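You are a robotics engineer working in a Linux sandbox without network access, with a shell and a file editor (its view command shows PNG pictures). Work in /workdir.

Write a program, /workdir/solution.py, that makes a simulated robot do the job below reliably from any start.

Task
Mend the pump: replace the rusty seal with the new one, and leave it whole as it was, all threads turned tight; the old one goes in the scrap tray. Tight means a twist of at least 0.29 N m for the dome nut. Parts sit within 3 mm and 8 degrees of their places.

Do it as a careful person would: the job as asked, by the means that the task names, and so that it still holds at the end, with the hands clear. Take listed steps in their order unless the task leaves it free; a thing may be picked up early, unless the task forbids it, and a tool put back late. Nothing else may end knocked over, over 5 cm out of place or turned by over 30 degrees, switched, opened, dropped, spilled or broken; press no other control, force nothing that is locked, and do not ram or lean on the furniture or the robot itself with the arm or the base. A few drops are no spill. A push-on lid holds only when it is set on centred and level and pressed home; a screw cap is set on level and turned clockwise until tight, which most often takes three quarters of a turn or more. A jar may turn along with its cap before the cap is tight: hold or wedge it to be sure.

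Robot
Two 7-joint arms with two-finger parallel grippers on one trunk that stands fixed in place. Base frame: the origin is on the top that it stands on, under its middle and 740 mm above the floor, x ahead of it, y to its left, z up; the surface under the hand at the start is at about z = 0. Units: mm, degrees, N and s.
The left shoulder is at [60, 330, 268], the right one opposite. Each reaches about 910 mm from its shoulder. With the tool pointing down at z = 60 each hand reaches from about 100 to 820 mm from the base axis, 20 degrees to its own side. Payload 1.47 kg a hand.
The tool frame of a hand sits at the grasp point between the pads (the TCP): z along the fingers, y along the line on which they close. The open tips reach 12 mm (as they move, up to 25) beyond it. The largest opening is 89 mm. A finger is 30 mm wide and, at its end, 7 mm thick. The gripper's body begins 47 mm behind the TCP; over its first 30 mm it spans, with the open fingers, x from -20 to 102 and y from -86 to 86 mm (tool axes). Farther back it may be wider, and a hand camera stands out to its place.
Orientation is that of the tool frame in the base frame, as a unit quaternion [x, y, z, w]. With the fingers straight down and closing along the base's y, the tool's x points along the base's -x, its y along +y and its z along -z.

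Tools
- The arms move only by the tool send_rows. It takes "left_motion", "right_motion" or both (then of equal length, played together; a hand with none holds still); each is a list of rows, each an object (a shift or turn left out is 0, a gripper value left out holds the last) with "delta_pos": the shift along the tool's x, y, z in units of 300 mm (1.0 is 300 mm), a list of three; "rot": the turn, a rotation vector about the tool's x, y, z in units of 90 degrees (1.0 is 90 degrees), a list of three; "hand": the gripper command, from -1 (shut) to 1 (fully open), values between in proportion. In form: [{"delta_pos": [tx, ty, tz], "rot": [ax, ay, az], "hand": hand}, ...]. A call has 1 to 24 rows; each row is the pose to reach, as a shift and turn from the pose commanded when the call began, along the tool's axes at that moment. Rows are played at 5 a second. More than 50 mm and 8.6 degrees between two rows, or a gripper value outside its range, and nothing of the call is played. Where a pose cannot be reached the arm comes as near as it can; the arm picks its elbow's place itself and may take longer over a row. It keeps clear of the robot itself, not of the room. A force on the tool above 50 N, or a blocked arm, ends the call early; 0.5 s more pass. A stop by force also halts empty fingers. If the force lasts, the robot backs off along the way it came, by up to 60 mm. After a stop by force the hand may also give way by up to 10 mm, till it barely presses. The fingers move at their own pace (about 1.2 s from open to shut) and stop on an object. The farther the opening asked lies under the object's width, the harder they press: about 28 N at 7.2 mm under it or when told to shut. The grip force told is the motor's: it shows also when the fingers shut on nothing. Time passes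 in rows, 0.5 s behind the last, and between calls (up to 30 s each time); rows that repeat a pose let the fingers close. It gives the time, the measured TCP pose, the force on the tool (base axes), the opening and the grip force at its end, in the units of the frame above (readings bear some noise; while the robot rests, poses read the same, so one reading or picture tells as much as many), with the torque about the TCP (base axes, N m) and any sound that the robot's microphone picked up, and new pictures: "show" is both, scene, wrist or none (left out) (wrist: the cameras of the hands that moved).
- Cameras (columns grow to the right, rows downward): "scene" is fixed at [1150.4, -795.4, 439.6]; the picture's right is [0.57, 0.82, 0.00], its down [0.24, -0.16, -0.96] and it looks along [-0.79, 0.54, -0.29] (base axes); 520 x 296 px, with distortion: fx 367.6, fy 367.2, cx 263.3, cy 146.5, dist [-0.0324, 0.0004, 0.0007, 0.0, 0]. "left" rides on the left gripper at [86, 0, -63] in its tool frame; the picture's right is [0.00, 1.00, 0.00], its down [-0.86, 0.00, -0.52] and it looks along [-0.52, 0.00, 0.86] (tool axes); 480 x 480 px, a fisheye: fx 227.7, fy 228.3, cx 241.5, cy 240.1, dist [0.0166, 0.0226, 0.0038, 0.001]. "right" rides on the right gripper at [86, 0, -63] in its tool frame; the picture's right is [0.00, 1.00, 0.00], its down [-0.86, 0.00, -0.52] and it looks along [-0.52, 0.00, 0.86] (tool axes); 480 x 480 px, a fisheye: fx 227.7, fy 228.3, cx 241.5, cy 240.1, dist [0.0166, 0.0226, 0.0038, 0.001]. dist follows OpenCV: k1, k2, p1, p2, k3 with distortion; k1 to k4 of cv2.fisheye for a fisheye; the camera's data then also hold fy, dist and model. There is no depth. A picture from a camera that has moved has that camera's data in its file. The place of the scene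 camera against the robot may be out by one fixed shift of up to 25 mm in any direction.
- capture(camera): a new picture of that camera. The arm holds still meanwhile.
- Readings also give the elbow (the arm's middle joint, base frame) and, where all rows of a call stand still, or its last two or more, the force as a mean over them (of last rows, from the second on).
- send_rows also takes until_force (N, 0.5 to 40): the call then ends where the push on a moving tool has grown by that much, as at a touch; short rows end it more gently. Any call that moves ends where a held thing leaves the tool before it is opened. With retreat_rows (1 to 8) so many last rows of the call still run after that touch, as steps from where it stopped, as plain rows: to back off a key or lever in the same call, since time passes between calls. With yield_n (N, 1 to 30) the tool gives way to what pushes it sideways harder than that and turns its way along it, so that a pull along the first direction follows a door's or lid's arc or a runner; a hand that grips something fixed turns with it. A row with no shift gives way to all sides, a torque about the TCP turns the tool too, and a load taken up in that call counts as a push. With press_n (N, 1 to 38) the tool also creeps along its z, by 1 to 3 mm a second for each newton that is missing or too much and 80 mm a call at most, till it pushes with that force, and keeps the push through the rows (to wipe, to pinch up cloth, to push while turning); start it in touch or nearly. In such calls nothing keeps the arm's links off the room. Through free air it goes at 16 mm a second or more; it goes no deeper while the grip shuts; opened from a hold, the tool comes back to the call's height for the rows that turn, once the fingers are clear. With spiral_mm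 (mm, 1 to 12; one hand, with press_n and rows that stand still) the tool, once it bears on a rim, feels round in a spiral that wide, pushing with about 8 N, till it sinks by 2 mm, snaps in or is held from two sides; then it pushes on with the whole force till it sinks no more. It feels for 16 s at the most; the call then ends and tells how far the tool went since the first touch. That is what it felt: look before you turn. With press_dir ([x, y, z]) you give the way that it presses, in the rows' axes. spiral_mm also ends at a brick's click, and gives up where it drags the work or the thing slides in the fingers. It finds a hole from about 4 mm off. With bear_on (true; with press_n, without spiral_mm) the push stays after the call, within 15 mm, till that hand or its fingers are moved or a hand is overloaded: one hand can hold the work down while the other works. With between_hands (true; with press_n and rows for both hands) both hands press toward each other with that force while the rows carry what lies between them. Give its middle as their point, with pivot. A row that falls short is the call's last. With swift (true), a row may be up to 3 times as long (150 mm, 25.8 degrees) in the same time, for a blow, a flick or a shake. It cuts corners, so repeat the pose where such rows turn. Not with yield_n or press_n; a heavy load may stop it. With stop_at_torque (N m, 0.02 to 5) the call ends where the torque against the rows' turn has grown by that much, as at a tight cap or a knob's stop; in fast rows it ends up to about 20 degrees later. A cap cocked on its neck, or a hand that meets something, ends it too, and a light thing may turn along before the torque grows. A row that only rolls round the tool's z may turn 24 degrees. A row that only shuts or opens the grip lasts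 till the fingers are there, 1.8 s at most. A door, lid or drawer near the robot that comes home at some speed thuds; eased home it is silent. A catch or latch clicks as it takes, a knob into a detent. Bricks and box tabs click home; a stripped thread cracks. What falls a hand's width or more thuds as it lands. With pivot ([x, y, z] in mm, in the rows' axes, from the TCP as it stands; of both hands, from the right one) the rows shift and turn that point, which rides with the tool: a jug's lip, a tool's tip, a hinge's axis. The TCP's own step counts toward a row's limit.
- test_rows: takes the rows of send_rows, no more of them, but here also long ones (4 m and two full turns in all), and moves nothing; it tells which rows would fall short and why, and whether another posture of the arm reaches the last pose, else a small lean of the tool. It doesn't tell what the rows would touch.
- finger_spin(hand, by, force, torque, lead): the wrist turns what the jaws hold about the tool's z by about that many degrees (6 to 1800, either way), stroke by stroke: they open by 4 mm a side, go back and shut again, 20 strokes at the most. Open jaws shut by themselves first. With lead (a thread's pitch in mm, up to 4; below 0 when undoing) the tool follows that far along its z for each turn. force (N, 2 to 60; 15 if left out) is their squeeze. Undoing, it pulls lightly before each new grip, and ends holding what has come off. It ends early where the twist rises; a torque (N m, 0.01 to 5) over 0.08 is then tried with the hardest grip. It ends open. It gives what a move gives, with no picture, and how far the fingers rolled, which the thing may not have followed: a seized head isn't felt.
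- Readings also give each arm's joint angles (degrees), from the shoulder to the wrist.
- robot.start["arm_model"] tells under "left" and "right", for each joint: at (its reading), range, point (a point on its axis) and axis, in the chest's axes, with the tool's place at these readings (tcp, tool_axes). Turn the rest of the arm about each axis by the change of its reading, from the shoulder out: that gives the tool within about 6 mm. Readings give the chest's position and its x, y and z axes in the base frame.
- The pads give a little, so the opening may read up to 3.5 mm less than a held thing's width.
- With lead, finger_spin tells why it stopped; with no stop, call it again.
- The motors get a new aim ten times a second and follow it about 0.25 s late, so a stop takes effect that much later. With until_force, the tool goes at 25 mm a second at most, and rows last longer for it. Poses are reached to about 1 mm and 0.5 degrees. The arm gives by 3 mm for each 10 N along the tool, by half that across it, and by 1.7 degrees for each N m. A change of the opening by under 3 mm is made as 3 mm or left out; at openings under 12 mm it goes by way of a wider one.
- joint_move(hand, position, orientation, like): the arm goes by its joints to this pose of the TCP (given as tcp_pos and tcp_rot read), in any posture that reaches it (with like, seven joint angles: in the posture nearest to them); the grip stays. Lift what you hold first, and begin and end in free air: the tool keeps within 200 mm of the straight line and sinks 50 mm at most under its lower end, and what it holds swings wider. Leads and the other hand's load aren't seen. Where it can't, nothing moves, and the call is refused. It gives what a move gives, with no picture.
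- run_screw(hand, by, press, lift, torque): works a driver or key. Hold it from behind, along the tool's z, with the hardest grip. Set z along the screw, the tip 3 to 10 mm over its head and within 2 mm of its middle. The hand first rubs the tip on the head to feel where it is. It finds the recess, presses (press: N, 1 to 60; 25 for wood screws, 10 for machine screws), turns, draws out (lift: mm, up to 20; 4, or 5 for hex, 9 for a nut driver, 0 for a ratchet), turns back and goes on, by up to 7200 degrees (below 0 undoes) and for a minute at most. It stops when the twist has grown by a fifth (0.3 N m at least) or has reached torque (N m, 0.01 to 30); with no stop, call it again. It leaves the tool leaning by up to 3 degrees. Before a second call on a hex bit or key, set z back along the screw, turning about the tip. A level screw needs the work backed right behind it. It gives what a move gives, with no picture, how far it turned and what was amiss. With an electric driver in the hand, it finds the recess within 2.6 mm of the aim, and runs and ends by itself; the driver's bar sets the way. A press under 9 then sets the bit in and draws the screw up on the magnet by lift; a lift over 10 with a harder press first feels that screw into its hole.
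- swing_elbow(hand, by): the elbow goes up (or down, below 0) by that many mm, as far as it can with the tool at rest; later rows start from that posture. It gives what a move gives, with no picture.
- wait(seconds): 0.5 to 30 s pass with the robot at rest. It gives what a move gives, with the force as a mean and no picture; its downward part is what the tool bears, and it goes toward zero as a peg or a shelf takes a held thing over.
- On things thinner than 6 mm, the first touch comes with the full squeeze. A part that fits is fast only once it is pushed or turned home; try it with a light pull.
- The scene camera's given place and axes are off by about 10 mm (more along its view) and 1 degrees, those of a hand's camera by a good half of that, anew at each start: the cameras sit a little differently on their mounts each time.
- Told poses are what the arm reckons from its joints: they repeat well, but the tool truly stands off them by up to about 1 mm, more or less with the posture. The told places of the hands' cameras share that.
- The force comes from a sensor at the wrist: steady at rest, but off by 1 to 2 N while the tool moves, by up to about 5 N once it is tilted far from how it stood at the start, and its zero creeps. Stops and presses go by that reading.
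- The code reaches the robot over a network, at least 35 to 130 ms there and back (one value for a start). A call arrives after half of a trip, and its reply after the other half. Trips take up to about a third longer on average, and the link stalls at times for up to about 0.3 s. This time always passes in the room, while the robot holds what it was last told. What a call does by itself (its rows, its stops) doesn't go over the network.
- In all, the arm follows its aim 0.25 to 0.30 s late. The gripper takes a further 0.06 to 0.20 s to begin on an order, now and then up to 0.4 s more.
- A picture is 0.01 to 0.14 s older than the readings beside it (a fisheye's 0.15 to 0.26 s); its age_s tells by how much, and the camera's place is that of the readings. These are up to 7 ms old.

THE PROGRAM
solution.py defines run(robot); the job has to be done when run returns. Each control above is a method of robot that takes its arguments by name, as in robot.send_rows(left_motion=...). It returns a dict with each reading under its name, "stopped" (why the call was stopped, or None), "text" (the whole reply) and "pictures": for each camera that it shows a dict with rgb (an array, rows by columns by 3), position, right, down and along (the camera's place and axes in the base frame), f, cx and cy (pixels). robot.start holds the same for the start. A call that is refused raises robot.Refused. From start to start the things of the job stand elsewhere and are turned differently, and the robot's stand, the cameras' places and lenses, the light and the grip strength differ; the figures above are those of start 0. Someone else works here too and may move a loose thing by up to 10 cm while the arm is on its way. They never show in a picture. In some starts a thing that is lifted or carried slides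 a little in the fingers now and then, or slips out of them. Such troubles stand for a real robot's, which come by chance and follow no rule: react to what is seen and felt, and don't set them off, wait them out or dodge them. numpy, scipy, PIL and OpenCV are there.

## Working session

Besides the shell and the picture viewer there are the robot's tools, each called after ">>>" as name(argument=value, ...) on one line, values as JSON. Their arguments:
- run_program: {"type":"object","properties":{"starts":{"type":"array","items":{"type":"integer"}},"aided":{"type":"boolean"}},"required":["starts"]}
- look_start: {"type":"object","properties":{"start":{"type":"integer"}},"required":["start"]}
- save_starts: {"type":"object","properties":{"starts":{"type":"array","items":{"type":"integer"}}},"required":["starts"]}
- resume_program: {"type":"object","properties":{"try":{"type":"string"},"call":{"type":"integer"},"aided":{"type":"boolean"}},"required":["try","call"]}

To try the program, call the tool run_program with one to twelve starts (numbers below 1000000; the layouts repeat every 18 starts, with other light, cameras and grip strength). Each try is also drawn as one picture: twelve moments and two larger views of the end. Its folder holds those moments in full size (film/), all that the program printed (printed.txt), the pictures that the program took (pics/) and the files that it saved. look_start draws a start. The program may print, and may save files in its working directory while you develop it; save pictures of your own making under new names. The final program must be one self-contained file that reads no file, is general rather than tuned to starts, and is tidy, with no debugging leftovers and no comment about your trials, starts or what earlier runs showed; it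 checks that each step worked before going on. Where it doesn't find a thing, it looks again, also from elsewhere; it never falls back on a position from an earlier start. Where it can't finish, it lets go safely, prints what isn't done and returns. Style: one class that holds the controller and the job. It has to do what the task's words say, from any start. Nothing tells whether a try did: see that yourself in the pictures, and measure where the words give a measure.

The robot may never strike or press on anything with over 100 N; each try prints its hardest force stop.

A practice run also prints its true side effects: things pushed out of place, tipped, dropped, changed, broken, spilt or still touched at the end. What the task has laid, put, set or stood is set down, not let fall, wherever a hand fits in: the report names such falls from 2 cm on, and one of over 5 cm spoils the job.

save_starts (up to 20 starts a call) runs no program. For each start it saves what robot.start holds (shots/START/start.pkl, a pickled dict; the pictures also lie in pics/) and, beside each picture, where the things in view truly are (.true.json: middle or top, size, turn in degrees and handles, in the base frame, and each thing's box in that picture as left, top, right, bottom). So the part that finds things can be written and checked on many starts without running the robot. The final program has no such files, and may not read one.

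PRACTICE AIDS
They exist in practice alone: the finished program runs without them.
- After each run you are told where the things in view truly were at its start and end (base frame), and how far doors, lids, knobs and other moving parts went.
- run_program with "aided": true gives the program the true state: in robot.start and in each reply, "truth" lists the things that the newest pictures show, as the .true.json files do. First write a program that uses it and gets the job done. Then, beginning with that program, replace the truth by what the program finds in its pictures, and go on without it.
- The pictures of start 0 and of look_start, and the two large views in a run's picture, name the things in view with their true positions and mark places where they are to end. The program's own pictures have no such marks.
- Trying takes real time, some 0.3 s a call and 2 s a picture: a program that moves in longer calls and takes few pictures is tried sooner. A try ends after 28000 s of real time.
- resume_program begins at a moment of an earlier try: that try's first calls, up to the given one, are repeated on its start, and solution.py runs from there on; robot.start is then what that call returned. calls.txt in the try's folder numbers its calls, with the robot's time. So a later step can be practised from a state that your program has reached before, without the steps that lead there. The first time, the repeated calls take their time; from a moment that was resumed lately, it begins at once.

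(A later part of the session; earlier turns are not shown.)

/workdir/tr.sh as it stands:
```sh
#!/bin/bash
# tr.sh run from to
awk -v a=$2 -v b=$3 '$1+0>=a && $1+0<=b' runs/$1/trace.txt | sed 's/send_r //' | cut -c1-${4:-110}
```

```bash
cd /workdir && cat > dev/tr.py <<'EOF'
import re,sys,glob
def load(r):
    out=[]
    for l in open(r+'/trace.txt'):
        if l.startswith('#'): out.append(l[2:].strip()); continue
        m=re.match(r'(\d+) ([\d.]+) \S+ (\w) \[(.*?)\] y(\d+) F \[(.*?)\] Tz (\S+) w (\S+)',l)
        if m: out.append(dict(n=int(m[1]),p=eval(m[4]),y=int(m[5]),F=eval(m[6]),T=float(m[7]),w=float(m[8])))
    return out
if __name__=='__main__':
  for r in sorted(glob.glob('runs/01[56]_*')):
    L=load(r); step=None; rows={}
    k=0
    for x in L:
        if isinstance(x,str):
            if x.startswith('STEP'): k+=1; step=(k,x[5:])
        elif step and step[1] in('imp','old') and x['F'][2]<-4.5: rows.setdefault(step,[]).append(x)
    for s,v in rows.items(): print(r[5:],s[1],'y',v[0]['y'],'w',v[0]['w'],' '.join('%.0f:%.0f'%(x['p'][2],-x['F'][2]) for x in v))
EOF
python3 dev/tr.py; ./tr.sh 016_start1 316 324 100;  ./tr.sh 016_start1 348 356 100; ./tr.sh 016_start3 276 293 100
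```

```text
015_start2 imp y 144 w 57.6 143:5 143:12 143:14 143:19 146:20 148:19 152:18
015_start2 old y 144 w 33.7 131:7 132:9 134:10 137:11 140:9 144:8
015_start4 imp y 161 w 56.8 142:7 142:12 142:17 144:18 147:19 147:23 147:29 147:33 148:33 149:33 155:25 165:5
015_start4 old y 161 w 33.1 131:5 131:11 133:11 136:11 138:11 142:8 146:7
016_start0 imp y 144 w 57.7 142:7 142:12 142:18 142:20 144:21 146:24 149:22 154:17 157:18
016_start0 imp y 144 w 56.9 143:7 143:12 143:17 144:21 145:21 147:21 149:22 150:30 156:18 158:19 161:19
016_start0 imp y 144 w 56.9 142:5 142:11 142:15 144:17 145:22 148:21 149:22 149:27 151:22 158:19
016_start1 imp y 144 w 57.6 143:5 143:13 143:16 143:21 144:24 146:22 151:21 155:17
016_start1 old y 144 w 33.5 132:5 132:11 134:13 136:12 139:11 144:9
016_start10 imp y 144 w 57.5 142:8 142:14 143:16 146:16
016_start10 old y 144 w 33.6 131:6 132:12 132:15 136:13 139:13 141:14 147:6
016_start12 imp y 144 w 57.5 142:8 142:12 143:19 145:20 148:19 150:19 154:16
016_start12 old y 144 w 33.7 132:5 134:6 140:6
016_start3 imp y 144 w 57.6 143:6 143:13 143:17 144:20 146:20 150:18 155:15
016_start3 old y 144 w 33.7 132:6 132:11 135:12 138:11 140:11 144:9
016_start5 imp y 145 w 57.8 142:11 143:14 143:18 146:18 148:17 151:16
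016_start5 old y 144 w 33.4 132:5 134:6 137:6 140:6 142:6
016_start6 imp y 144 w 57.8 142:12 143:15 143:19 146:17 150:16 155:10
016_start6 old y 144 w 33.4 132:10 134:9 136:9 139:10 143:7
016_start7 imp y 144 w 57.5 143:7 143:11 143:14 144:18 146:17 150:16 156:10
016_start7 old y 144 w 33.6 131:7 131:11 132:13 134:13 139:10 142:10
317 640.7 r [389.0, -247.3, 158.8] y107 F [-1.7, -0.2, 7.9] Tz 0.0 w 56.0 e-269 
318 641.8 r [389.0, -247.4, 157.6] y107 F [-1.8, -1.0, 10.5] Tz 0.01 w 56.0 e-268 
319 642.9 r [389.0, -247.3, 155.9] y107 F [-4.1, -1.8, 14.3] Tz 0.01 w 56.0 e-267 
320 644.0 r [389.3, -247.7, 155.1] y107 F [-5.1, -1.7, 16.8] Tz 0.01 w 56.0 e-266 
321 645.0 r [388.9, -247.5, 153.1] y107 F [-3.4, -2.4, 16.7] Tz 0.0 w 56.0 e-266 
322 646.1 r [388.9, -247.6, 150.8] y107 F [-3.1, -0.1, 16.1] Tz 0.01 w 56.0 e-265 
323 647.2 r [389.1, -247.8, 148.7] y107 F [-1.6, -0.7, 17.6] Tz 0.03 w 56.0 e-264 
324 648.3 r [389.2, -247.7, 145.5] y107 F [-0.7, -0.3, 15.7] Tz 0.02 w 56.0 e-262 
348 677.3 r [389.9, -246.7, 174.3] y144 F [0.4, -0.2, 0.4] Tz 0.0 w 17.2 e-279 U
349 678.5 r [389.4, -247.0, 174.5] y144 F [0.9, -0.5, 0.1] Tz 0.01 w 17.2 e-283 U
350 679.6 r [389.4, -246.9, 174.4] y144 F [-0.8, -0.8, 4.1] Tz 0.01 w 17.6 e-283 
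351 680.6 r [389.5, -246.9, 174.3] y144 F [-3.9, 0.1, 10.9] Tz -0.02 w 17.6 e-283 
352 681.7 r [389.5, -246.9, 174.2] y144 F [-3.5, -0.7, 14.4] Tz -0.03 w 17.6 e-283 
353 682.8 r [389.7, -246.7, 174.1] y144 F [-6.3, -1.5, 21.2] Tz -0.06 w 18.4 e-282 
354 683.9 r [389.7, -246.6, 174.0] y144 F [-6.4, -2.7, 24.7] Tz -0.06 w 18.4 e-282 
355 685.5 r [390.0, -246.3, 171.5] y144 F [-4.6, -1.7, 21.1] Tz 0.0 w 18.0 e-281 
356 687.6 r [390.2, -246.0, 172.1] y144 F [-0.1, -0.3, 1.2] Tz 0.01 w 13.6 e-282 U stopped in row 2 
276 564.4 r [390.1, -247.5, 191.4] y144 F [-0.3, 0.4, 0.1] Tz -0.01 w 17.2 e-283 
277 565.4 r [389.2, -247.0, 192.2] y144 F [-0.3, 0.4, 0.0] Tz -0.01 w 17.2 e-284 
278 567.8 r [389.4, -247.4, 165.8] y144 F [-0.7, 0.6, 0.6] Tz -0.02 w 17.2 e-274 U
279 569.0 r [389.8, -246.9, 165.8] y144 F [-0.4, 0.6, 0.1] Tz 0.0 w 17.2 e-272 U
280 570.1 r [389.6, -246.7, 165.9] y144 F [0.0, -0.8, 3.5] Tz -0.01 w 17.2 e-272 
281 571.1 r [389.6, -246.7, 165.9] y144 F [-2.6, 0.2, 9.7] Tz -0.03 w 17.2 e-271 
282 572.1 r [389.8, -246.6, 165.4] y144 F [-4.4, -0.7, 13.8] Tz -0.01 w 17.6 e-271 
283 573.1 r [389.8, -246.5, 163.3] y144 F [-2.2, -1.2, 13.6] Tz 0.0 w 17.6 e-270 
284 574.2 r [389.7, -246.6, 160.5] y144 F [-2.0, -1.1, 13.6] Tz 0.0 w 17.6 e-269 
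285 575.2 r [389.7, -246.5, 158.4] y144 F [-2.1, -1.2, 13.6] Tz -0.01 w 17.6 e-268 
286 576.2 r [389.6, -247.2, 155.6] y144 F [-2.2, 1.4, 13.4] Tz -0.01 w 17.2 e-267 
287 577.3 r [389.7, -246.6, 152.9] y144 F [-2.2, -0.4, 13.6] Tz -0.01 w 17.6 e-264 
288 578.3 r [389.3, -246.8, 151.1] y144 F [-0.6, 0.2, 12.5] Tz 0.0 w 17.2 e-265 
289 579.3 r [389.4, -247.0, 149.6] y144 F [-1.7, -0.2, 16.0] Tz -0.01 w 17.2 e-265 
290 580.3 r [389.6, -246.8, 149.5] y144 F [-3.9, -1.1, 21.3] Tz -0.01 w 17.6 e-263 
291 581.4 r [389.8, -246.7, 149.5] y144 F [-5.6, -1.4, 25.4] Tz -0.02 w 17.6 e-262 
292 583.0 r [390.3, -246.0, 149.3] y144 F [-5.5, -1.3, 28.8] Tz -0.1 w 18.0 e-262 
293 584.1 r [389.2, -246.6, 149.4] y144 F [-0.5, 0.4, 0.6] Tz -0.01 w 12.8 e-261 U stopped in row 1 
```

```bash
cd /workdir && ls && cat src/a_head.py src/c_motion.py
```

```text
dev
geo.py
mont.py
ov0a.png
ov0b.png
ov1a.png
ov1b.png
ov2a.png
ov2b.png
pics
runs
shots
solution.py
src
start0
tmp.png
tr.sh
"""Replaces the shaft seal of a coolant pump.

The dome nut and the impeller come off and are parked on the bench, the rusty
seal goes into the scrap tray, and the new seal, the impeller and the nut go on.
Things are found with the hand cameras, which are first calibrated on the pump;
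whatever fits closely is done by feel. Units: mm, degrees, N and N m.
"""
from collections import namedtuple

import cv2
import numpy as np
from scipy.optimize import least_squares, minimize
from scipy.spatial.transform import Rotation

# width: across the jaws; seat: height of its underside on the pump;
# opening: of the jaws on the way to it; bite: height of the fingertips as they draw it off
Part = namedtuple("Part", "name width height seat opening bite")
NUT = Part("dome nut", 17.0, 20.0, 142.0, 42.0, 143.5)
IMPELLER = Part("impeller", 56.0, 18.0, 124.0, 80.0, 121.0)
OLD_SEAL = Part("rusty seal", 33.0, 18.0, 106.0, 56.0, 106.7)
NEW_SEAL = Part("new seal", 33.0, 18.0, 106.0, 56.0, 106.7)

STUD_TOP = 152.0
KEY_TOP = 141.0
PITCH = 1.5
TIGHT = 0.29

SHOULDER = {"left": np.array([60.0, 330.0]), "right": np.array([60.0, -330.0])}
REST = {"left": np.array([280.0, 200.0, 380.0]), "right": np.array([480.0, -440.0, 380.0])}
UP = np.array([0.0, 0.0, 1.0])


class Setback(Exception):
    """A step did not work out; it may be tried again."""


class Failure(Exception):
    """The job cannot be finished."""


def at(xy, z):
    return np.array([xy[0], xy[1], z], float)


def heading(vector):
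    return np.degrees(np.arctan2(vector[1], vector[0]))


def direction(angle):
    return np.stack([np.cos(np.radians(angle)), np.sin(np.radians(angle))], -1)


def wrap(angle, period=360.0):
    return (angle + period / 2) % period - period / 2


def tool_axes(yaw, lean=0.0):
    """Fingers down, closing along the base's y turned by yaw; lean lifts the camera's side."""
    return Rotation.from_euler("ZY", [yaw, 180.0 + lean], degrees=True).as_matrix()


def tip_reach(opening):
    """How far the fingertips stand beyond the TCP."""
    return np.sqrt(55.0 ** 2 - (opening / 2 - 9.0) ** 2) - 30.0


class PumpRepair:
    def __init__(self, robot):
        self.robot = robot
        self.now = robot.start
        self.aim = {}
        self.holding = None
        self.hand = "right"
        self.axis = None
        self.pump_yaw = 0.0
        self.lies_at = {}
        self.init_eyes()
        for hand in SHOULDER:
            self.resync(hand)

    # ---------------------------------------------------------------- moving

    def reading(self, name):
        return np.array(self.now[f"{self.hand}_{name}"], float)

    @property
    def pos(self):
        return self.reading("tcp_pos")

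    @property
    def width(self):
        return float(self.reading("gripper_width"))

    @property
    def twist(self):
        return float(self.reading("ft_torque")[2])

    @property
    def yaw(self):
        return self.aim[self.hand][2]

    def resync(self, hand=None):
        """Takes the measured pose for the commanded one."""
        hand = hand or self.hand
        pos = np.array(self.now[f"{hand}_tcp_pos"], float)
        axes = Rotation.from_quat(self.now[f"{hand}_tcp_rot"]).as_matrix()
        roll = self.now[f"{hand}_joint angles"][6] * (1 if hand == "right" else -1)
        near = heading(pos[:2] - SHOULDER[hand]) + 180 - roll
        yaw = near + wrap(heading(axes[:, 1]) - 90 - near)
        lean = np.degrees(np.arcsin(np.clip(axes[2, 0], -1, 1)))
        self.aim[hand] = (pos, axes, yaw, lean)

    def play(self, path, opening=None, **guard):
        """Takes the hand through (position, yaw, lean) rows; True if a guard stopped it."""
        while path:
            origin, frame, first_yaw, _ = self.aim[self.hand]
            rows = []
            for pos, yaw, lean in path[:24]:
                if rows and abs(yaw - first_yaw) > 165:
                    break
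                axes = tool_axes(yaw, lean)
                row = {"delta_pos": (frame.T @ (pos - origin) / 300).tolist(),
                       "rot": (Rotation.from_matrix(frame.T @ axes).as_rotvec(degrees=True) / 90).tolist()}
                if opening is not None:
                    row["hand"] = float(np.clip(opening / 44.5 - 1, -1, 1))
                rows.append(row)
                self.aim[self.hand] = (pos, axes, yaw, lean)
            path = path[len(rows):]
            self.now = self.robot.send_rows(**{f"{self.hand}_motion": rows}, **guard)
            stopped = self.now["stopped"]
            if stopped or "press_n" in guard:
                self.resync()
            if stopped and "asked" not in stopped:
                raise Setback(stopped)
            if stopped:
                return True
        return False

    def move(self, pos=None, yaw=None, lean=0.0, speed=120.0, turn=7.5, settle=0, opening=None, **guard):
        """A straight move; above creeping speed it starts and ends softly."""
        pos0, axes0, yaw0, lean0 = self.aim[self.hand]
        pos = pos0 if pos is None else np.asarray(pos, float)
        yaw = yaw0 if yaw is None else yaw
        length = np.linalg.norm(pos - pos0)
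        soft = speed > 25 and length > 10
        count = max(length / (speed / 5) * (np.pi / 2 if soft else 1), 1)
        count = max(count, np.hypot(yaw - yaw0, lean - lean0) / turn * (np.pi / 2 if soft else 1))
        share = np.arange(1, np.ceil(count) + 1) / np.ceil(count)
        if soft:
            share = (1 - np.cos(np.pi * share)) / 2
        path = [(pos0 + s * (pos - pos0), yaw0 + s * (yaw - yaw0), lean0 + s * (lean - lean0)) for s in share]
        return self.play(path + path[-1:] * settle, opening, **guard)

    def shift(self, step, **options):
        pos, _, _, lean = self.aim[self.hand]
        return self.move(pos + step, lean=lean, **options)

    def home_in(self, pos, yaw=None):
        """Brings the hand, in free air, as close to a pose as the arm allows."""
        for _ in range(4):
            self.move(pos, yaw, speed=50, settle=1)
            miss = pos - self.pos
            if np.hypot(*miss[:2]) < 0.4 and abs(miss[2]) < 0.7:
                return
            self.resync()

    def safe_height(self, xy):
        """The TCP height at which the hand and its load pass over everything but the leaflet."""
        return np.interp(np.linalg.norm(xy - self.axis, axis=-1), [90, 140, 200, 240], [200, 150, 125, 80])

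    def travel(self, xy, yaw=None, z=0.0, opening=None):
        """Rises, crosses the bench as low as is safe, and ends above xy."""
        speed = 110.0 if self.holding else 220.0
        self.resync()
        start = self.pos
        if start[2] < self.safe_height(start[:2]) - 3 or abs(self.aim[self.hand][3]) > 3:
            start = at(start, max(start[2], self.safe_height(start[:2])))
            self.move(start, speed=speed / 2)
        goal = at(xy, max(z, self.safe_height(xy)))
        yaw0, yaw = self.yaw, self.yaw if yaw is None else yaw
        line = start + np.linspace(0, 1, 200)[:, None] * (goal - start)
        line[:, 2] = np.maximum(line[:, 2], self.safe_height(line[:, :2]))
        arc = np.r_[0, np.cumsum(np.linalg.norm(np.diff(line, axis=0), axis=1) + 1e-6)]
        count = np.ceil(np.pi / 2 * max(arc[-1] / (speed / 5), abs(yaw - yaw0) / 7.5, 0.5))
        share = (1 - np.cos(np.pi * np.arange(1, count + 1) / count)) / 2
        self.play([(np.array([np.interp(s * arc[-1], arc, line[:, k]) for k in range(3)]),
                    yaw0 + s * (yaw - yaw0), 0.0) for s in share], opening)
        if np.linalg.norm(self.pos - goal) > 8:
            raise Setback("the arm fell short")

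    def use(self, hand):
        """Hands the work to this arm; the other one moves out of its way."""
        if hand != self.hand:
            self.travel(REST[self.hand][:2], self.easy_yaw(REST[self.hand][:2]), REST[self.hand][2])
            self.hand = hand

    def easy_yaw(self, xy, like=None, period=180.0):
        """A yaw that suits the wrist and keeps the elbow off the wall; with like, one of that kind."""
        best = heading(xy - SHOULDER[self.hand]) + (130.0 if self.hand == "right" else 180.0)
        return best if like is None else best + wrap(like - best, period)

    def jaws(self, opening):
        """Moves the fingers and returns the opening that they come to."""
        if opening > 0:
            self.holding = None
        self.shift(0.0, opening=opening, settle=1)
        for _ in range(3):
            before = self.width
            if abs(before - opening) < 2 or (opening == 0 and self.reading("gripper_force") > 15):
                break
            self.shift(0.0, settle=2)
        return self.width

    def touch(self, lowest, force=4.0):
        """Lowers the hand till it meets something, twice over; False if it gets down to lowest."""
        xy, last = self.aim[self.hand][0][:2], np.inf
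        while True:
            lean = self.aim[self.hand][3]
            if not self.move(at(xy, lowest), lean=lean, speed=10 if last < np.inf else 20, until_force=force):
                return False
            if last - self.pos[2] < 0.6:
                return True
            last = self.pos[2]

    def give(self, rise=0.0, yaw=None):
        """One small step in contact, giving way to what pushes the hand sideways."""
        self.shift(at(0.12 * self.reading("force"), rise), yaw=yaw, speed=25, settle=1)
        return self.reading("force")

    def relax(self):
        """Takes all strain off a hand that holds or touches something fixed."""
        for _ in range(10):
            force = self.reading("force")
            if np.linalg.norm(force) < 2.2 and abs(self.twist) < 0.12:
                return
            self.give(np.clip(0.3 * force[2], -6, 6), self.yaw + np.clip(1.5 * self.twist, -2, 2))
```

```bash
cd /workdir && cat src/e_job.py
```

```text
    # ---------------------------------------------------------------- loose parts

    def grip(self, part):
        width = self.jaws(0)
        if abs(width - part.width - 0.5) > 3.2:
            self.jaws(part.opening)
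            raise Setback(f"the jaws shut to {width:.0f} mm, not on the {part.name}")
        self.holding = part
        return width

    def reach_for(self, part, xy, yaw, centre_z):
        """Lowers the open fingers beside a loose part and shuts them just above what it stands on."""
        self.travel(xy, yaw, opening=part.opening)
        self.jaws(part.opening)
        self.move(at(xy, centre_z + 14 + tip_reach(part.opening)), speed=40, until_force=8)
        self.touch(tip_reach(part.opening) - 3)
        support = self.pos[2] - tip_reach(part.opening)
        if support > centre_z - 1.5:
            raise Setback(f"the fingers came down on something at the {part.name}")
        self.home_in(at(xy, support + 0.9 + tip_reach(part.width)))
        self.grip(part)
        return support

    def set_down(self, part, xy, yaw, floor=0.0):
        self.travel(xy, yaw)
        self.move(at(xy, floor + tip_reach(part.width) + 28), speed=60)
        if not self.touch(floor + tip_reach(part.width) - 6):
            raise Setback(f"found nothing to set the {part.name} on")
        self.shift(0.7 * UP)
        self.jaws(part.width + 14)
        self.lies_at[part] = self.pos[:2]
        self.shift(35 * UP, speed=60)

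    def park(self, part):
        spot = self.free_spot(part)
        self.set_down(part, spot, self.best_grasp(part, spot)[1])

    def take(self, part):
        """Ends with the part upright and centred in the right hand."""
        for _ in range(4):
            centre, up = self.locate(part)
            xy = centre[:2]
            if up[2] > np.cos(np.radians(10)) and self.hand == "right" and self.roomy(part, xy):
                break
            self.reach_for(part, *self.best_grasp(part, xy, up), centre[2])
            self.park(part)
        else:
            raise Setback(f"could not stand the {part.name} in a clear place")
        yaw = self.easy_yaw(xy)
        turns = (60, -60, 0) if part is NUT else (45, -45)
        self.reach_for(part, xy, yaw + turns[0], centre[2])
        grasp = self.pos
        for turn in turns[1:]:
            self.jaws(part.width + 12)
            self.move(yaw=yaw + turn, turn=15)
            self.home_in(grasp)
            self.grip(part)

    # ---------------------------------------------------------------- the pump

    def over_pump(self, opening=None, yaw=None):
        self.use("right")
        self.travel(self.axis, self.easy_yaw(self.axis) if yaw is None else yaw, opening=opening)

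    def stack_top(self, press=0.0):
        """Height of what is on the shaft, felt with a fingertip on each side of the stud."""
        gap = 17.0
        self.over_pump(gap)
        self.jaws(gap)
        self.home_in(at(self.axis, 192))
        self.touch(NEW_SEAL.seat + tip_reach(gap) - 3)
        if press:
            self.push(press)
        top = self.pos[2] - tip_reach(gap)
        self.relax()
        self.move(at(self.axis, 195), speed=60)
        return top

    def push(self, force, lowest=0.0):
        """Presses down in small steps till this force moves the hand no further."""
        for _ in range(50):
            before, felt = self.pos[2], self.reading("force")[2]
            felt = self.give(-np.clip(0.4 * (force + 1.5 - felt), 0.0, 2.5))[2]
            if self.pos[2] < lowest or (felt > force and before - self.pos[2] < 0.15):
                return

    def close_on_shaft(self, part, yaw=None):
        self.over_pump(part.opening, yaw)
        self.jaws(part.opening)
        level = part.bite + tip_reach(part.width)
        self.home_in(at(self.axis, 192))
        if self.touch(level, force=6):
            raise Setback(f"the fingers met something above the {part.name}")
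        self.home_in(at(self.axis, level))
        self.grip(part)
        self.relax()

    def regrip_nut(self, yaw):
        level = self.pos[2]
        self.jaws(28)
        self.move(at(self.axis, level), yaw, turn=7.5)
        self.grip(NUT)
        self.relax()

    def find_flats(self):
        """Turns the grip till the jaws lie on two flats of the nut, going by their opening."""
        way = 1
        for _ in range(6):
            width = self.width
            if width < NUT.width + 0.4:
                return
            off = 30 - np.degrees(np.arccos(min((width + 0.2) / 19.63, 1.0)))
            self.regrip_nut(self.yaw + way * off)
            if self.width > width - 0.2:
                way = -way

    def feel_axis(self):
        """Each grip on the nut draws the hand onto a line through the shaft; they cross on its axis."""
        yaw, lines, offsets = self.yaw, [], []
        for turn in (60, -60, 0):
            self.regrip_nut(yaw + turn)
            lines.append(direction(yaw + turn + 90))
            offsets.append(lines[-1] @ self.pos[:2])
        self.axis = np.linalg.lstsq(lines, offsets, rcond=None)[0]

    def wring(self, way):
        """Turns the gripped nut a little (way 1: undoing); returns the twists that it met."""
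        twists = []
        for _ in range(8):
            self.give(yaw=self.yaw + 2 * way)
            twists.append(-way * self.twist)
        return twists

    def spin(self, by, **options):
        self.now = self.robot.finger_spin(hand=self.hand, by=by, force=30, lead=np.sign(by) * PITCH, **options)
        self.resync()
        self.holding = NUT if abs(self.width - NUT.width) < 3 else None
        return self.now["text"]

    def unscrew_nut(self):
        self.close_on_shaft(NUT, self.easy_yaw(self.axis, self.pump_yaw, 60))
        self.find_flats()
        self.feel_axis()
        for _ in range(5):
            twists = self.wring(1)
            if twists[-1] < 0.17 and self.width < NUT.width + 0.8:
                break
            self.regrip_nut(self.yaw - 16)
            self.find_flats()
        else:
            raise Failure("the dome nut will not come loose")
        for _ in range(5):
            if "come off" in self.spin(-720):
                break
            self.home_in(at(self.axis, self.pos[2]))
        if self.holding is not NUT:
            raise Setback("the dome nut did not come off in the fingers")
        self.park(NUT)

    def draw_off(self, part):
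        """Pulls a pressed-on part straight up off the shaft."""
        self.close_on_shaft(part)
        clear = self.pos[2] + KEY_TOP - part.seat + 3
        for _ in range(60):
            pull = -self.reading("force")[2]
            if self.pos[2] > clear and pull < 5:
                break
            if pull > 41:
                self.relax()
                self.jaws(part.opening)
                raise Setback(f"the {part.name} sits too fast")
            self.give(2.5 if pull < 30 else 1.2)
        self.move(at(self.pos, 200), speed=30)

    def scrap_seal(self):
        tray, yaw = self.find_tray()
        self.set_down(OLD_SEAL, tray, yaw, floor=4.0)

    def thread_on(self, part, yaw=None):
        """Lowers a held ring over the stud, feeling round for it if it lands on top."""
        self.over_pump(yaw=yaw)
        hang = tip_reach(part.width) + 0.9
        for offset in [(0, 0), *(r * direction(a) for r in (1.3, 2.6) for a in (0, 180, 60, 240, 120, 300))]:
            self.home_in(at(self.axis + offset, STUD_TOP + hang + 9))
            self.touch(KEY_TOP + hang - 4)
            if self.pos[2] - hang < STUD_TOP - 3:
                return hang
        self.park(part)
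        raise Setback(f"the {part.name} does not go over the stud")

    def press_home(self, part, hang):
        """Pushes the held part onto its seat; where it then stands high, the fingertips press it."""
        self.push(36, lowest=part.seat + hang + 0.3)
        self.relax()
        self.jaws(part.opening)
        self.move(at(self.axis, 195), speed=60)
        for press in (0, 27, 31):
            proud = self.stack_top(press) - part.seat - part.height
            if abs(proud) < 1.1:
                return
        raise Setback(f"the {part.name} stands {proud:.1f} mm off its seat")

    def fit_seal(self):
        self.take(NEW_SEAL)
        self.press_home(NEW_SEAL, self.thread_on(NEW_SEAL))

    def fit_impeller(self):
        self.take(IMPELLER)
        first = self.easy_yaw(self.axis) - 90
        hang = self.thread_on(IMPELLER, first)
        self.seek_key(first + 200)
        self.press_home(IMPELLER, hang)

    def seek_key(self, last_yaw):
        """Turns the impeller under a light push till its flats take hold of the shaft's."""
        while self.yaw < last_yaw:
            self.give(np.clip(0.35 * (self.reading("force")[2] - 5.5), -1.5, 1.5), self.yaw + 2.5)
            if self.twist < -0.25:
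                self.give(yaw=self.yaw - 3.5 + 1.7 * self.twist)
                return
        self.park(IMPELLER)
        raise Setback("the impeller did not find its key")

    def screw_on_nut(self):
        self.take(NUT)
        first = self.easy_yaw(self.axis) + 90
        self.over_pump(yaw=first)
        self.home_in(at(self.axis, 190))
        self.touch(168)
        self.give(-1.0)
        for _ in range(6):
            self.move(yaw=self.yaw - 30, turn=15)
            self.give(np.clip(0.35 * (self.reading("force")[2] - 4), -1.5, 1.5))
        self.relax()
        for _ in range(3):
            pull = -self.give(1.0)[2]
        self.relax()
        if pull < 3:
            self.park(NUT)
            raise Setback("the nut did not catch the thread")
        for _ in range(5):
            if "stopped" in self.spin(720, torque=0.4):
                break
            self.home_in(at(self.axis, self.pos[2]))
        self.close_on_shaft(NUT, self.easy_yaw(self.axis, self.yaw, 60))
        self.find_flats()
        twists = self.wring(-1)
        self.relax()
        self.jaws(NUT.opening)
        self.move(at(self.axis, 200), speed=60)
        if max(twists) < TIGHT:
            raise Setback("the nut is not tight")
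```

```bash
cd /workdir && cat dev/aid1.py geo.py mont.py tr.sh dev/tr.py
```

```text
    def init_eyes(self): pass
import pickle
np.set_printoptions(precision=1,suppress=True,linewidth=200)
class Spy:
    def __init__(s,robot): s.r=robot; s.start=robot.start; s.Refused=robot.Refused; s.pics=[]; s.truth={}; s.n=0; s.tag=''; s.trace=open('trace.txt','w'); s.note('start',{},robot.start)
    def note(s,name,kw,o):
        for t in o.get('truth') or []: s.truth[t['name'] if 'centre' in t else t['name']+' top']=t
        if o.get('pictures'): s.pics.append(dict(n=s.n,tag=s.tag,pictures=o['pictures'],truth=o.get('truth'),now=s.__dict__.get('now')))
        if 't' in o:
            s.now={k:v for k,v in o.items() if k not in('pictures','truth','text')}
            h='left' if 'left_motion' in kw else 'right'
            x=[l for l in o['text'].split('\n') if not l.startswith(('left','right','chest','t:','stops so','hardest')) and 'changed by as much' not in l]
            yaw=heading(Rotation.from_quat(o[h+'_tcp_rot']).as_matrix()[:,1])-90
            e=o[h+'_elbow']
            print(s.n,o['t'],name[:6],h[0],o[h+'_tcp_pos'],'y%.0f'%(yaw%360),'F',o[h+'_force'],'Tz',o[h+'_ft_torque'][2],'w',o[h+'_gripper_width'],'e%.0f'%((e[0]+e[1])*.707),'U' if o['stopped'] else '',*x,file=s.trace)
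            if x and name!='start': print('   !',s.n,*[l[:110] for l in x])
    def __getattr__(s,name):
        def f(**kw):
            o=getattr(s.r,name)(**kw); s.n+=1; s.note(name,kw,o); return o
        return f
class Aided(PumpRepair):
    def T(s,name): return s.robot.truth[name]
    def shot(s,tag): s.robot.tag=tag; s.robot.capture(camera=s.hand)
    def say(s,*a): print(s.robot.n,'t%.0f'%s.now['t'],*a); print('#',*a,file=s.robot.trace)
    def calibrate(s):
        y=s.easy_yaw(s.axis)
        for dy,z in((-90,225),(0,290),(90,225)):
            s.travel(s.axis,y+dy,z,opening=89); s.shift(0.,settle=1); s.shot('calib')
    def locate(s,part):
        for k in range(3):
            xy=np.array(s.T(part.name)['centre'][:2])
            s.use('right' if np.linalg.norm(xy-SHOULDER['right'])>315 else 'left')
            if s.hand=='left' and not s.left_done: s.left_done=True; s.calibrate()
            y=s.easy_yaw(xy)
            for dy in(-50,50):
                s.travel(xy+[3,-4],y+dy,opening=89); s.shift(0.,settle=1); s.shot('close '+part.name)
            t=s.T(part.name); c=np.array(t['centre'])
            s.say('locate',part.name,c,t['yaw'],t['tilt'])
            if np.linalg.norm(c[:2]-xy)<5: break
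            s.say('MOVED')
        if t['tilt']>50 or c[2]<0 or c[2]>40: raise Failure('lying')
        up=np.array([np.sin(np.radians(t['tilt'])),0,np.cos(np.radians(t['tilt']))])
        return c,up
    def boxdist(s,P,name):
        t=s.robot.truth.get(name)
        if t is None: return np.full(P.shape[:-1],999.)
        d=P-np.array(t['centre'][:2]); u=abs(d@direction(t['yaw']))-t['size'][0]/2; v=abs(d@direction(t['yaw']+90))-t['size'][1]/2
        return np.hypot(np.maximum(u,0),np.maximum(v,0))+np.minimum(np.maximum(u,v),0)
    def room(s,part,P,board=False):
        d=np.minimum.reduce([abs(s.boxdist(P,'spares board')) if board else s.boxdist(P,'spares board'),s.boxdist(P,'scrap tray'),s.boxdist(P,'pump spanner'),s.boxdist(P,'coolant pump'),s.boxdist(P,'leaflet')-60,
            np.linalg.norm(P-s.axis,axis=-1)-125,330-(P[...,0]+P[...,1])*.707,840-(P[...,0]-P[...,1])*.707+90])
        for p in(NUT,IMPELLER,NEW_SEAL):
            t=s.robot.truth.get(p.name)
            if p is not part and t and t['centre'][2]<60: d=np.minimum(d,np.linalg.norm(P-np.array(t['centre'][:2]),axis=-1)-p.width/2-15)
        return d
    def roomy(s,part,xy): return s.room(part,xy,True)>part.opening/2+8
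    def free_spot(s,part):
        P=np.stack(np.meshgrid(np.arange(100,800,5.),np.arange(-700,300,5.)),-1)
        r=np.linalg.norm(P-SHOULDER[s.hand],axis=-1); r2=np.linalg.norm(P-SHOULDER['right'],axis=-1)
        sc=np.minimum(s.room(part,P)-part.opening/2,40)-.03*np.linalg.norm(P-s.axis,axis=-1)-999*((r2<325)|(r2>700)|(r>760)|(r<300))
        i=np.unravel_index(sc.argmax(),sc.shape); s.say('spot',part.name,P[i],s.room(part,P[i])); return P[i]
    def best_grasp(s,part,xy,up=UP):
        best=None; y0=s.easy_yaw(xy); onb=s.boxdist(xy,'spares board')<0
        for dy in range(-90,100,10):
            y=y0+dy; X,Y=-direction(y),direction(y+90)
            F=np.array([xy+a*X+b*Y for a in(-15,0,15) for b in(-part.opening/2-9,-part.width/2,part.width/2,part.opening/2+9)])
            B=np.array([xy+a*X+b*Y for a in(-45,0,50,102) for b in(-86,-40,0,40,86)])
            sc=min(20,20 if onb else s.boxdist(F,'spares board').min(),s.boxdist(F,'coolant pump').min())+3*min(20,np.linalg.norm(B-s.axis,axis=-1).min()-70)-.02*abs(dy)
            if best is None or sc>best[0]: best=(sc,y)
        return xy,best[1]
    def find_tray(s):
        t=s.T('scrap tray top'); xy=np.array(t['top'][:2]); s.travel(xy,s.easy_yaw(xy,t['yaw'],90),150); s.shift(0.,settle=1); s.shot('tray')
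        return np.array(s.T('scrap tray top')['top'][:2]),s.yaw
    def wring(s,way):
        t=super().wring(way); s.say('wring',way,np.round(t,2).tolist(),s.width); return t
    def push(s,*a,**k):
        super().push(*a,**k); s.say('pushed',s.pos,s.reading('force'))
    def seek_key(s,y):
        super().seek_key(y); s.shot('key'); s.say('key',s.T('impeller')['yaw'],s.pos,s.twist)
    def stack_top(s,press=0.):
        t=super().stack_top(press); s.say('top %.1f'%t); s.shot('pump'); return t
    def over_pump(s,*a,**k):
        super().over_pump(*a,**k)
        if s.holding: s.shot('held'); t=s.T(s.holding.name); s.say('held',t['centre'],t['tilt'],s.pos)
    def overview(s,tag):
        s.use('right')
        for xy,y in(((380,-90),135),((500,-400),135)):
            s.travel(np.array(xy,float),y,300,opening=89); s.shift(0.,settle=1); s.shot('over '+tag)
    def job(s):
        s.left_done=False
        s.axis=np.array(s.T('coolant pump')['centre'][:2])+[.5,-.5]; s.pump_yaw=135
        s.hand='left'; s.use('right'); s.calibrate(); s.overview('ref')
        def old(): s.draw_off(OLD_SEAL); s.scrap_seal()
        def imp(): s.draw_off(IMPELLER); s.park(IMPELLER)
        for name,step in(('nut',s.unscrew_nut),('top',s.stack_top),('imp',imp),('top',s.stack_top),('old',old),('top',s.stack_top),('over',lambda:s.overview('mid')),('seal',s.fit_seal),('impeller',s.fit_impeller),('nut on',s.screw_on_nut)):
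            for k in range(3):
                try: s.say('STEP',name); step(); break
                except Setback as e:
                    s.say('SETBACK',e); s.shot('setback'); 
                    s.jaws(min(89,s.width+25)); s.overview('lost')
                    for p in(NUT,IMPELLER,OLD_SEAL,NEW_SEAL): t=s.T(p.name); s.say('   ',p.name,t['centre'],t['yaw'],t['tilt'])
                    if name in('nut','imp') and s.T({'nut':'dome nut','imp':'impeller'}[name])['centre'][2]<60: break
                    if name=='old' and s.T('rusty seal')['centre'][2]<60:
                        try: s.locate(OLD_SEAL)
                        except Failure: pass
                        break
            else: raise Failure(name)
            if name=='nut': s.say('axis',s.axis)
        s.close_on_shaft(NUT,s.easy_yaw(s.axis,s.yaw,60)); s.find_flats(); s.wring(1); s.relax(); s.jaws(40); s.move(at(s.axis,220)); s.shot('end')
def run(robot):
    spy=Spy(robot); a=Aided(spy)
    try: a.job()
    except (Failure,Setback) as e: print('FAILED',e)
    finally: pickle.dump(spy.pics,open('pics.pkl','wb')); spy.trace.close()
import numpy as np, cv2, pickle, json
from scipy.spatial.transform import Rotation as R
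def project(p,P):
    P=np.atleast_2d(P).astype(float)-p['position']
    c=np.stack([P@p['right'],P@p['down'],P@p['along']],-1)
    if p['model']=='fisheye':
        r=np.hypot(c[...,0],c[...,1]); th=np.arctan2(r,c[...,2]); k=p['dist']
        d=th*(1+k[0]*th**2+k[1]*th**4+k[2]*th**6+k[3]*th**8)
        s=d/np.maximum(r,1e-9)
        return np.stack([p['f']*c[...,0]*s+p['cx'],p['fy']*c[...,1]*s+p['cy']],-1)
    x=c[...,0]/c[...,2];y=c[...,1]/c[...,2];r2=x*x+y*y;k=p['dist']
    g=1+k[0]*r2+k[1]*r2**2+k[4]*r2**3
    return np.stack([p['f']*(x*g+2*k[2]*x*y+k[3]*(r2+2*x*x))+p['cx'],p['fy']*(y*g+k[2]*(r2+2*y*y)+2*k[3]*x*y)+p['cy']],-1)
def plane_view(p,o,u,v,w,h,res,interp=cv2.INTER_CUBIC):
    a=(np.arange(int(w*res))+.5)/res-w/2; b=(np.arange(int(h*res))+.5)/res-h/2
    A,B=np.meshgrid(a,b)
    P=np.array(o,float)+A[...,None]*np.array(u,float)+B[...,None]*np.array(v,float)
    uv=project(p,P.reshape(-1,3)).reshape(*A.shape,2).astype(np.float32)
    return cv2.remap(p['rgb'],uv[...,0],uv[...,1],interp)
def start(s): return pickle.load(open(f'/workdir/shots/{s}/start.pkl','rb'))
def truth(s):
    T={}
    for c in ['scene','left','right']:
        for t in json.load(open(f'/workdir/shots/{s}/pics/000_{c}.true.json'))['things']: T[t['name']]=t
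    return T
def save(n,im): cv2.imwrite(n,np.ascontiguousarray(im[...,::-1]) if im.ndim==3 else im)
import sys,glob,cv2,numpy as np
# mont.py out cols scale [x0,y0,x1,y1] files...
out,cols,sc=sys.argv[1],int(sys.argv[2]),float(sys.argv[3]); a=sys.argv[4:]; box=None
if ',' in a[0]: box=list(map(int,a[0].split(','))); a=a[1:]
ims=[]
for f in a:
    im=cv2.imread(f)
    if box: im=im[box[1]:box[3],box[0]:box[2]]
    im=cv2.resize(im,None,fx=sc,fy=sc,interpolation=cv2.INTER_CUBIC)
    cv2.putText(im,f.split('/')[-1][:-4],(3,14),0,.5,(0,255,255),1); ims.append(im)
H=max(i.shape[0] for i in ims);W=max(i.shape[1] for i in ims)
n=-(-len(ims)//cols); M=np.zeros((n*H,cols*W,3),np.uint8)
for k,i in enumerate(ims): M[k//cols*H:k//cols*H+i.shape[0],k%cols*W:k%cols*W+i.shape[1]]=i
cv2.imwrite(out,M)
#!/bin/bash
# tr.sh run from to
awk -v a=$2 -v b=$3 '$1+0>=a && $1+0<=b' runs/$1/trace.txt | sed 's/send_r //' | cut -c1-${4:-110}
import re,sys,glob
def load(r):
    out=[]
    for l in open(r+'/trace.txt'):
        if l.startswith('#'): out.append(l[2:].strip()); continue
        m=re.match(r'(\d+) ([\d.]+) \S+ (\w) \[(.*?)\] y(\d+) F \[(.*?)\] Tz (\S+) w (\S+)',l)
        if m: out.append(dict(n=int(m[1]),p=eval(m[4]),y=int(m[5]),F=eval(m[6]),T=float(m[7]),w=float(m[8])))
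    return out
if __name__=='__main__':
  for r in sorted(glob.glob('runs/01[56]_*')):
    L=load(r); step=None; rows={}
    k=0
    for x in L:
        if isinstance(x,str):
            if x.startswith('STEP'): k+=1; step=(k,x[5:])
        elif step and step[1] in('imp','old') and x['F'][2]<-4.5: rows.setdefault(step,[]).append(x)
    for s,v in rows.items(): print(r[5:],s[1],'y',v[0]['y'],'w',v[0]['w'],' '.join('%.0f:%.0f'%(x['p'][2],-x['F'][2]) for x in v))
```

View /workdir/start0/pics/000_scene.png

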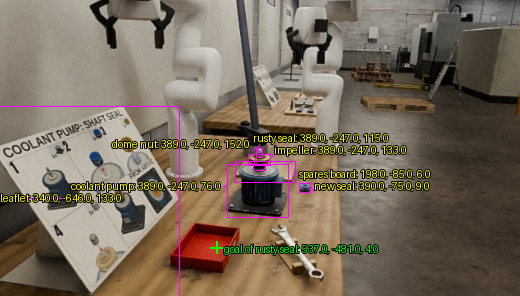

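```bash
cd /workdir && ls runs/016_start0 runs/016_start0/pics | head -80; python3 -c "
import pickle
P=pickle.load(open('runs/016_start0/pics.pkl','rb'))
for p in P: print(p['n'],p['tag'],list(p['pictures']))
print(P[1]['truth'])
"
```

```text
runs/016_start0:
calls.txt
film
film.png
pics
pics.pkl
printed.txt
solution.py
trace.txt

runs/016_start0/pics:
000_left.json
000_left.png
000_right.json
000_right.png
000_scene.json
000_scene.png
007_right.json
007_right.png
011_right.json
011_right.png
015_right.json
015_right.png
019_right.json
019_right.png
023_right.json
023_right.png
085_right.json
085_right.png
108_right.json
108_right.png
113_right.json
113_right.png
116_right.json
116_right.png
138_right.json
138_right.png
143_right.json
143_right.png
146_right.json
146_right.png
173_right.json
173_right.png
178_right.json
178_right.png
181_right.json
181_right.png
0  ['scene', 'right', 'left']
5 calib ['right']
8 calib ['right']
11 calib ['right']
14 over ref ['right']
17 over ref ['right']
68 pump ['right']
89 setback ['right']
94 over lost ['right']
97 over lost ['right']
117 setback ['right']
122 over lost ['right']
125 over lost ['right']
150 setback ['right']
155 over lost ['right']
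158 over lost ['right']
[{'name': 'new seal', 'centre': [390.0, -75.0, 9.0], 'size': [33.0, 33.0, 18.0], 'yaw': -23.0, 'tilt': 0, 'foot_top_z': [0.0, 18.0]}, {'name': 'impeller', 'centre': [389.0, -247.0, 133.0], 'size': [56.0, 56.0, 18.0], 'yaw': 135.0, 'tilt': 0, 'foot_top_z': [124.0, 142.0]}, {'name': 'dome nut', 'centre': [389.0, -247.0, 152.0], 'size': [20.0, 17.0, 20.0], 'yaw': 135.0, 'tilt': 0, 'foot_top_z': [142.0, 162.0]}, {'name': 'rusty seal', 'centre': [389.0, -247.0, 115.0], 'size': [33.0, 33.0, 18.0], 'yaw': 135.0, 'tilt': 0, 'foot_top_z': [106.0, 124.0]}, {'name': 'scrap tray', 'top': [537.0, -481.0, 4.0], 'size': [128.0, 98.0], 'yaw': 135.0}, {'name': 'coolant pump', 'centre': [389.0, -247.0, 76.0], 'size': [150.0, 150.0, 152.0], 'yaw': 135.0, 'tilt': 0, 'foot_top_z': [0.0, 152.0]}, {'name': 'spares board', 'centre': [198.0, -85.0, 6.0], 'size': [150.0, 190.0, 12.0], 'yaw': 135.0, 'tilt': 0, 'foot_top_z': [0.0, 12.0]}, {'name': 'pump spanner', 'centre': [665.0, -340.0, 25.0], 'size': [215.0, 39.0, 11.0], 'yaw': 166.0, 'tilt': 2, 'foot_top_z': [18.0, 31.0], 'handles': [[665.0, -339.0, 25.0]]}, {'name': 'scrap tray', 'centre': [537.0, -481.0, 14.0], 'size': [140.0, 110.0, 28.0], 'yaw': 135.0, 'tilt': 0, 'foot_top_z': [0.0, 28.0]}, {'name': 'spanner rest', 'centre': [665.0, -340.0, 11.0], 'size': [100.0, 50.0, 22.0], 'yaw': 166.0, 'tilt': 0, 'foot_top_z': [0.0, 22.0]}, {'name': 'leaflet', 'centre': [340.0, -646.0, 133.0], 'size': [420.0, 193.0, 265.0], 'yaw': 136.0, 'tilt': 0, 'foot_top_z': [0.0, 265.0]}]
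```

```bash
cd /workdir && python3 mont.py tmp.png 3 1.3 runs/016_start0/pics/000_right.png runs/016_start0/pics/007_right.png runs/016_start0/pics/011_right.png runs/016_start0/pics/015_right.png runs/016_start0/pics/019_right.png runs/016_start0/pics/023_right.png
```

```text
(no output)
```

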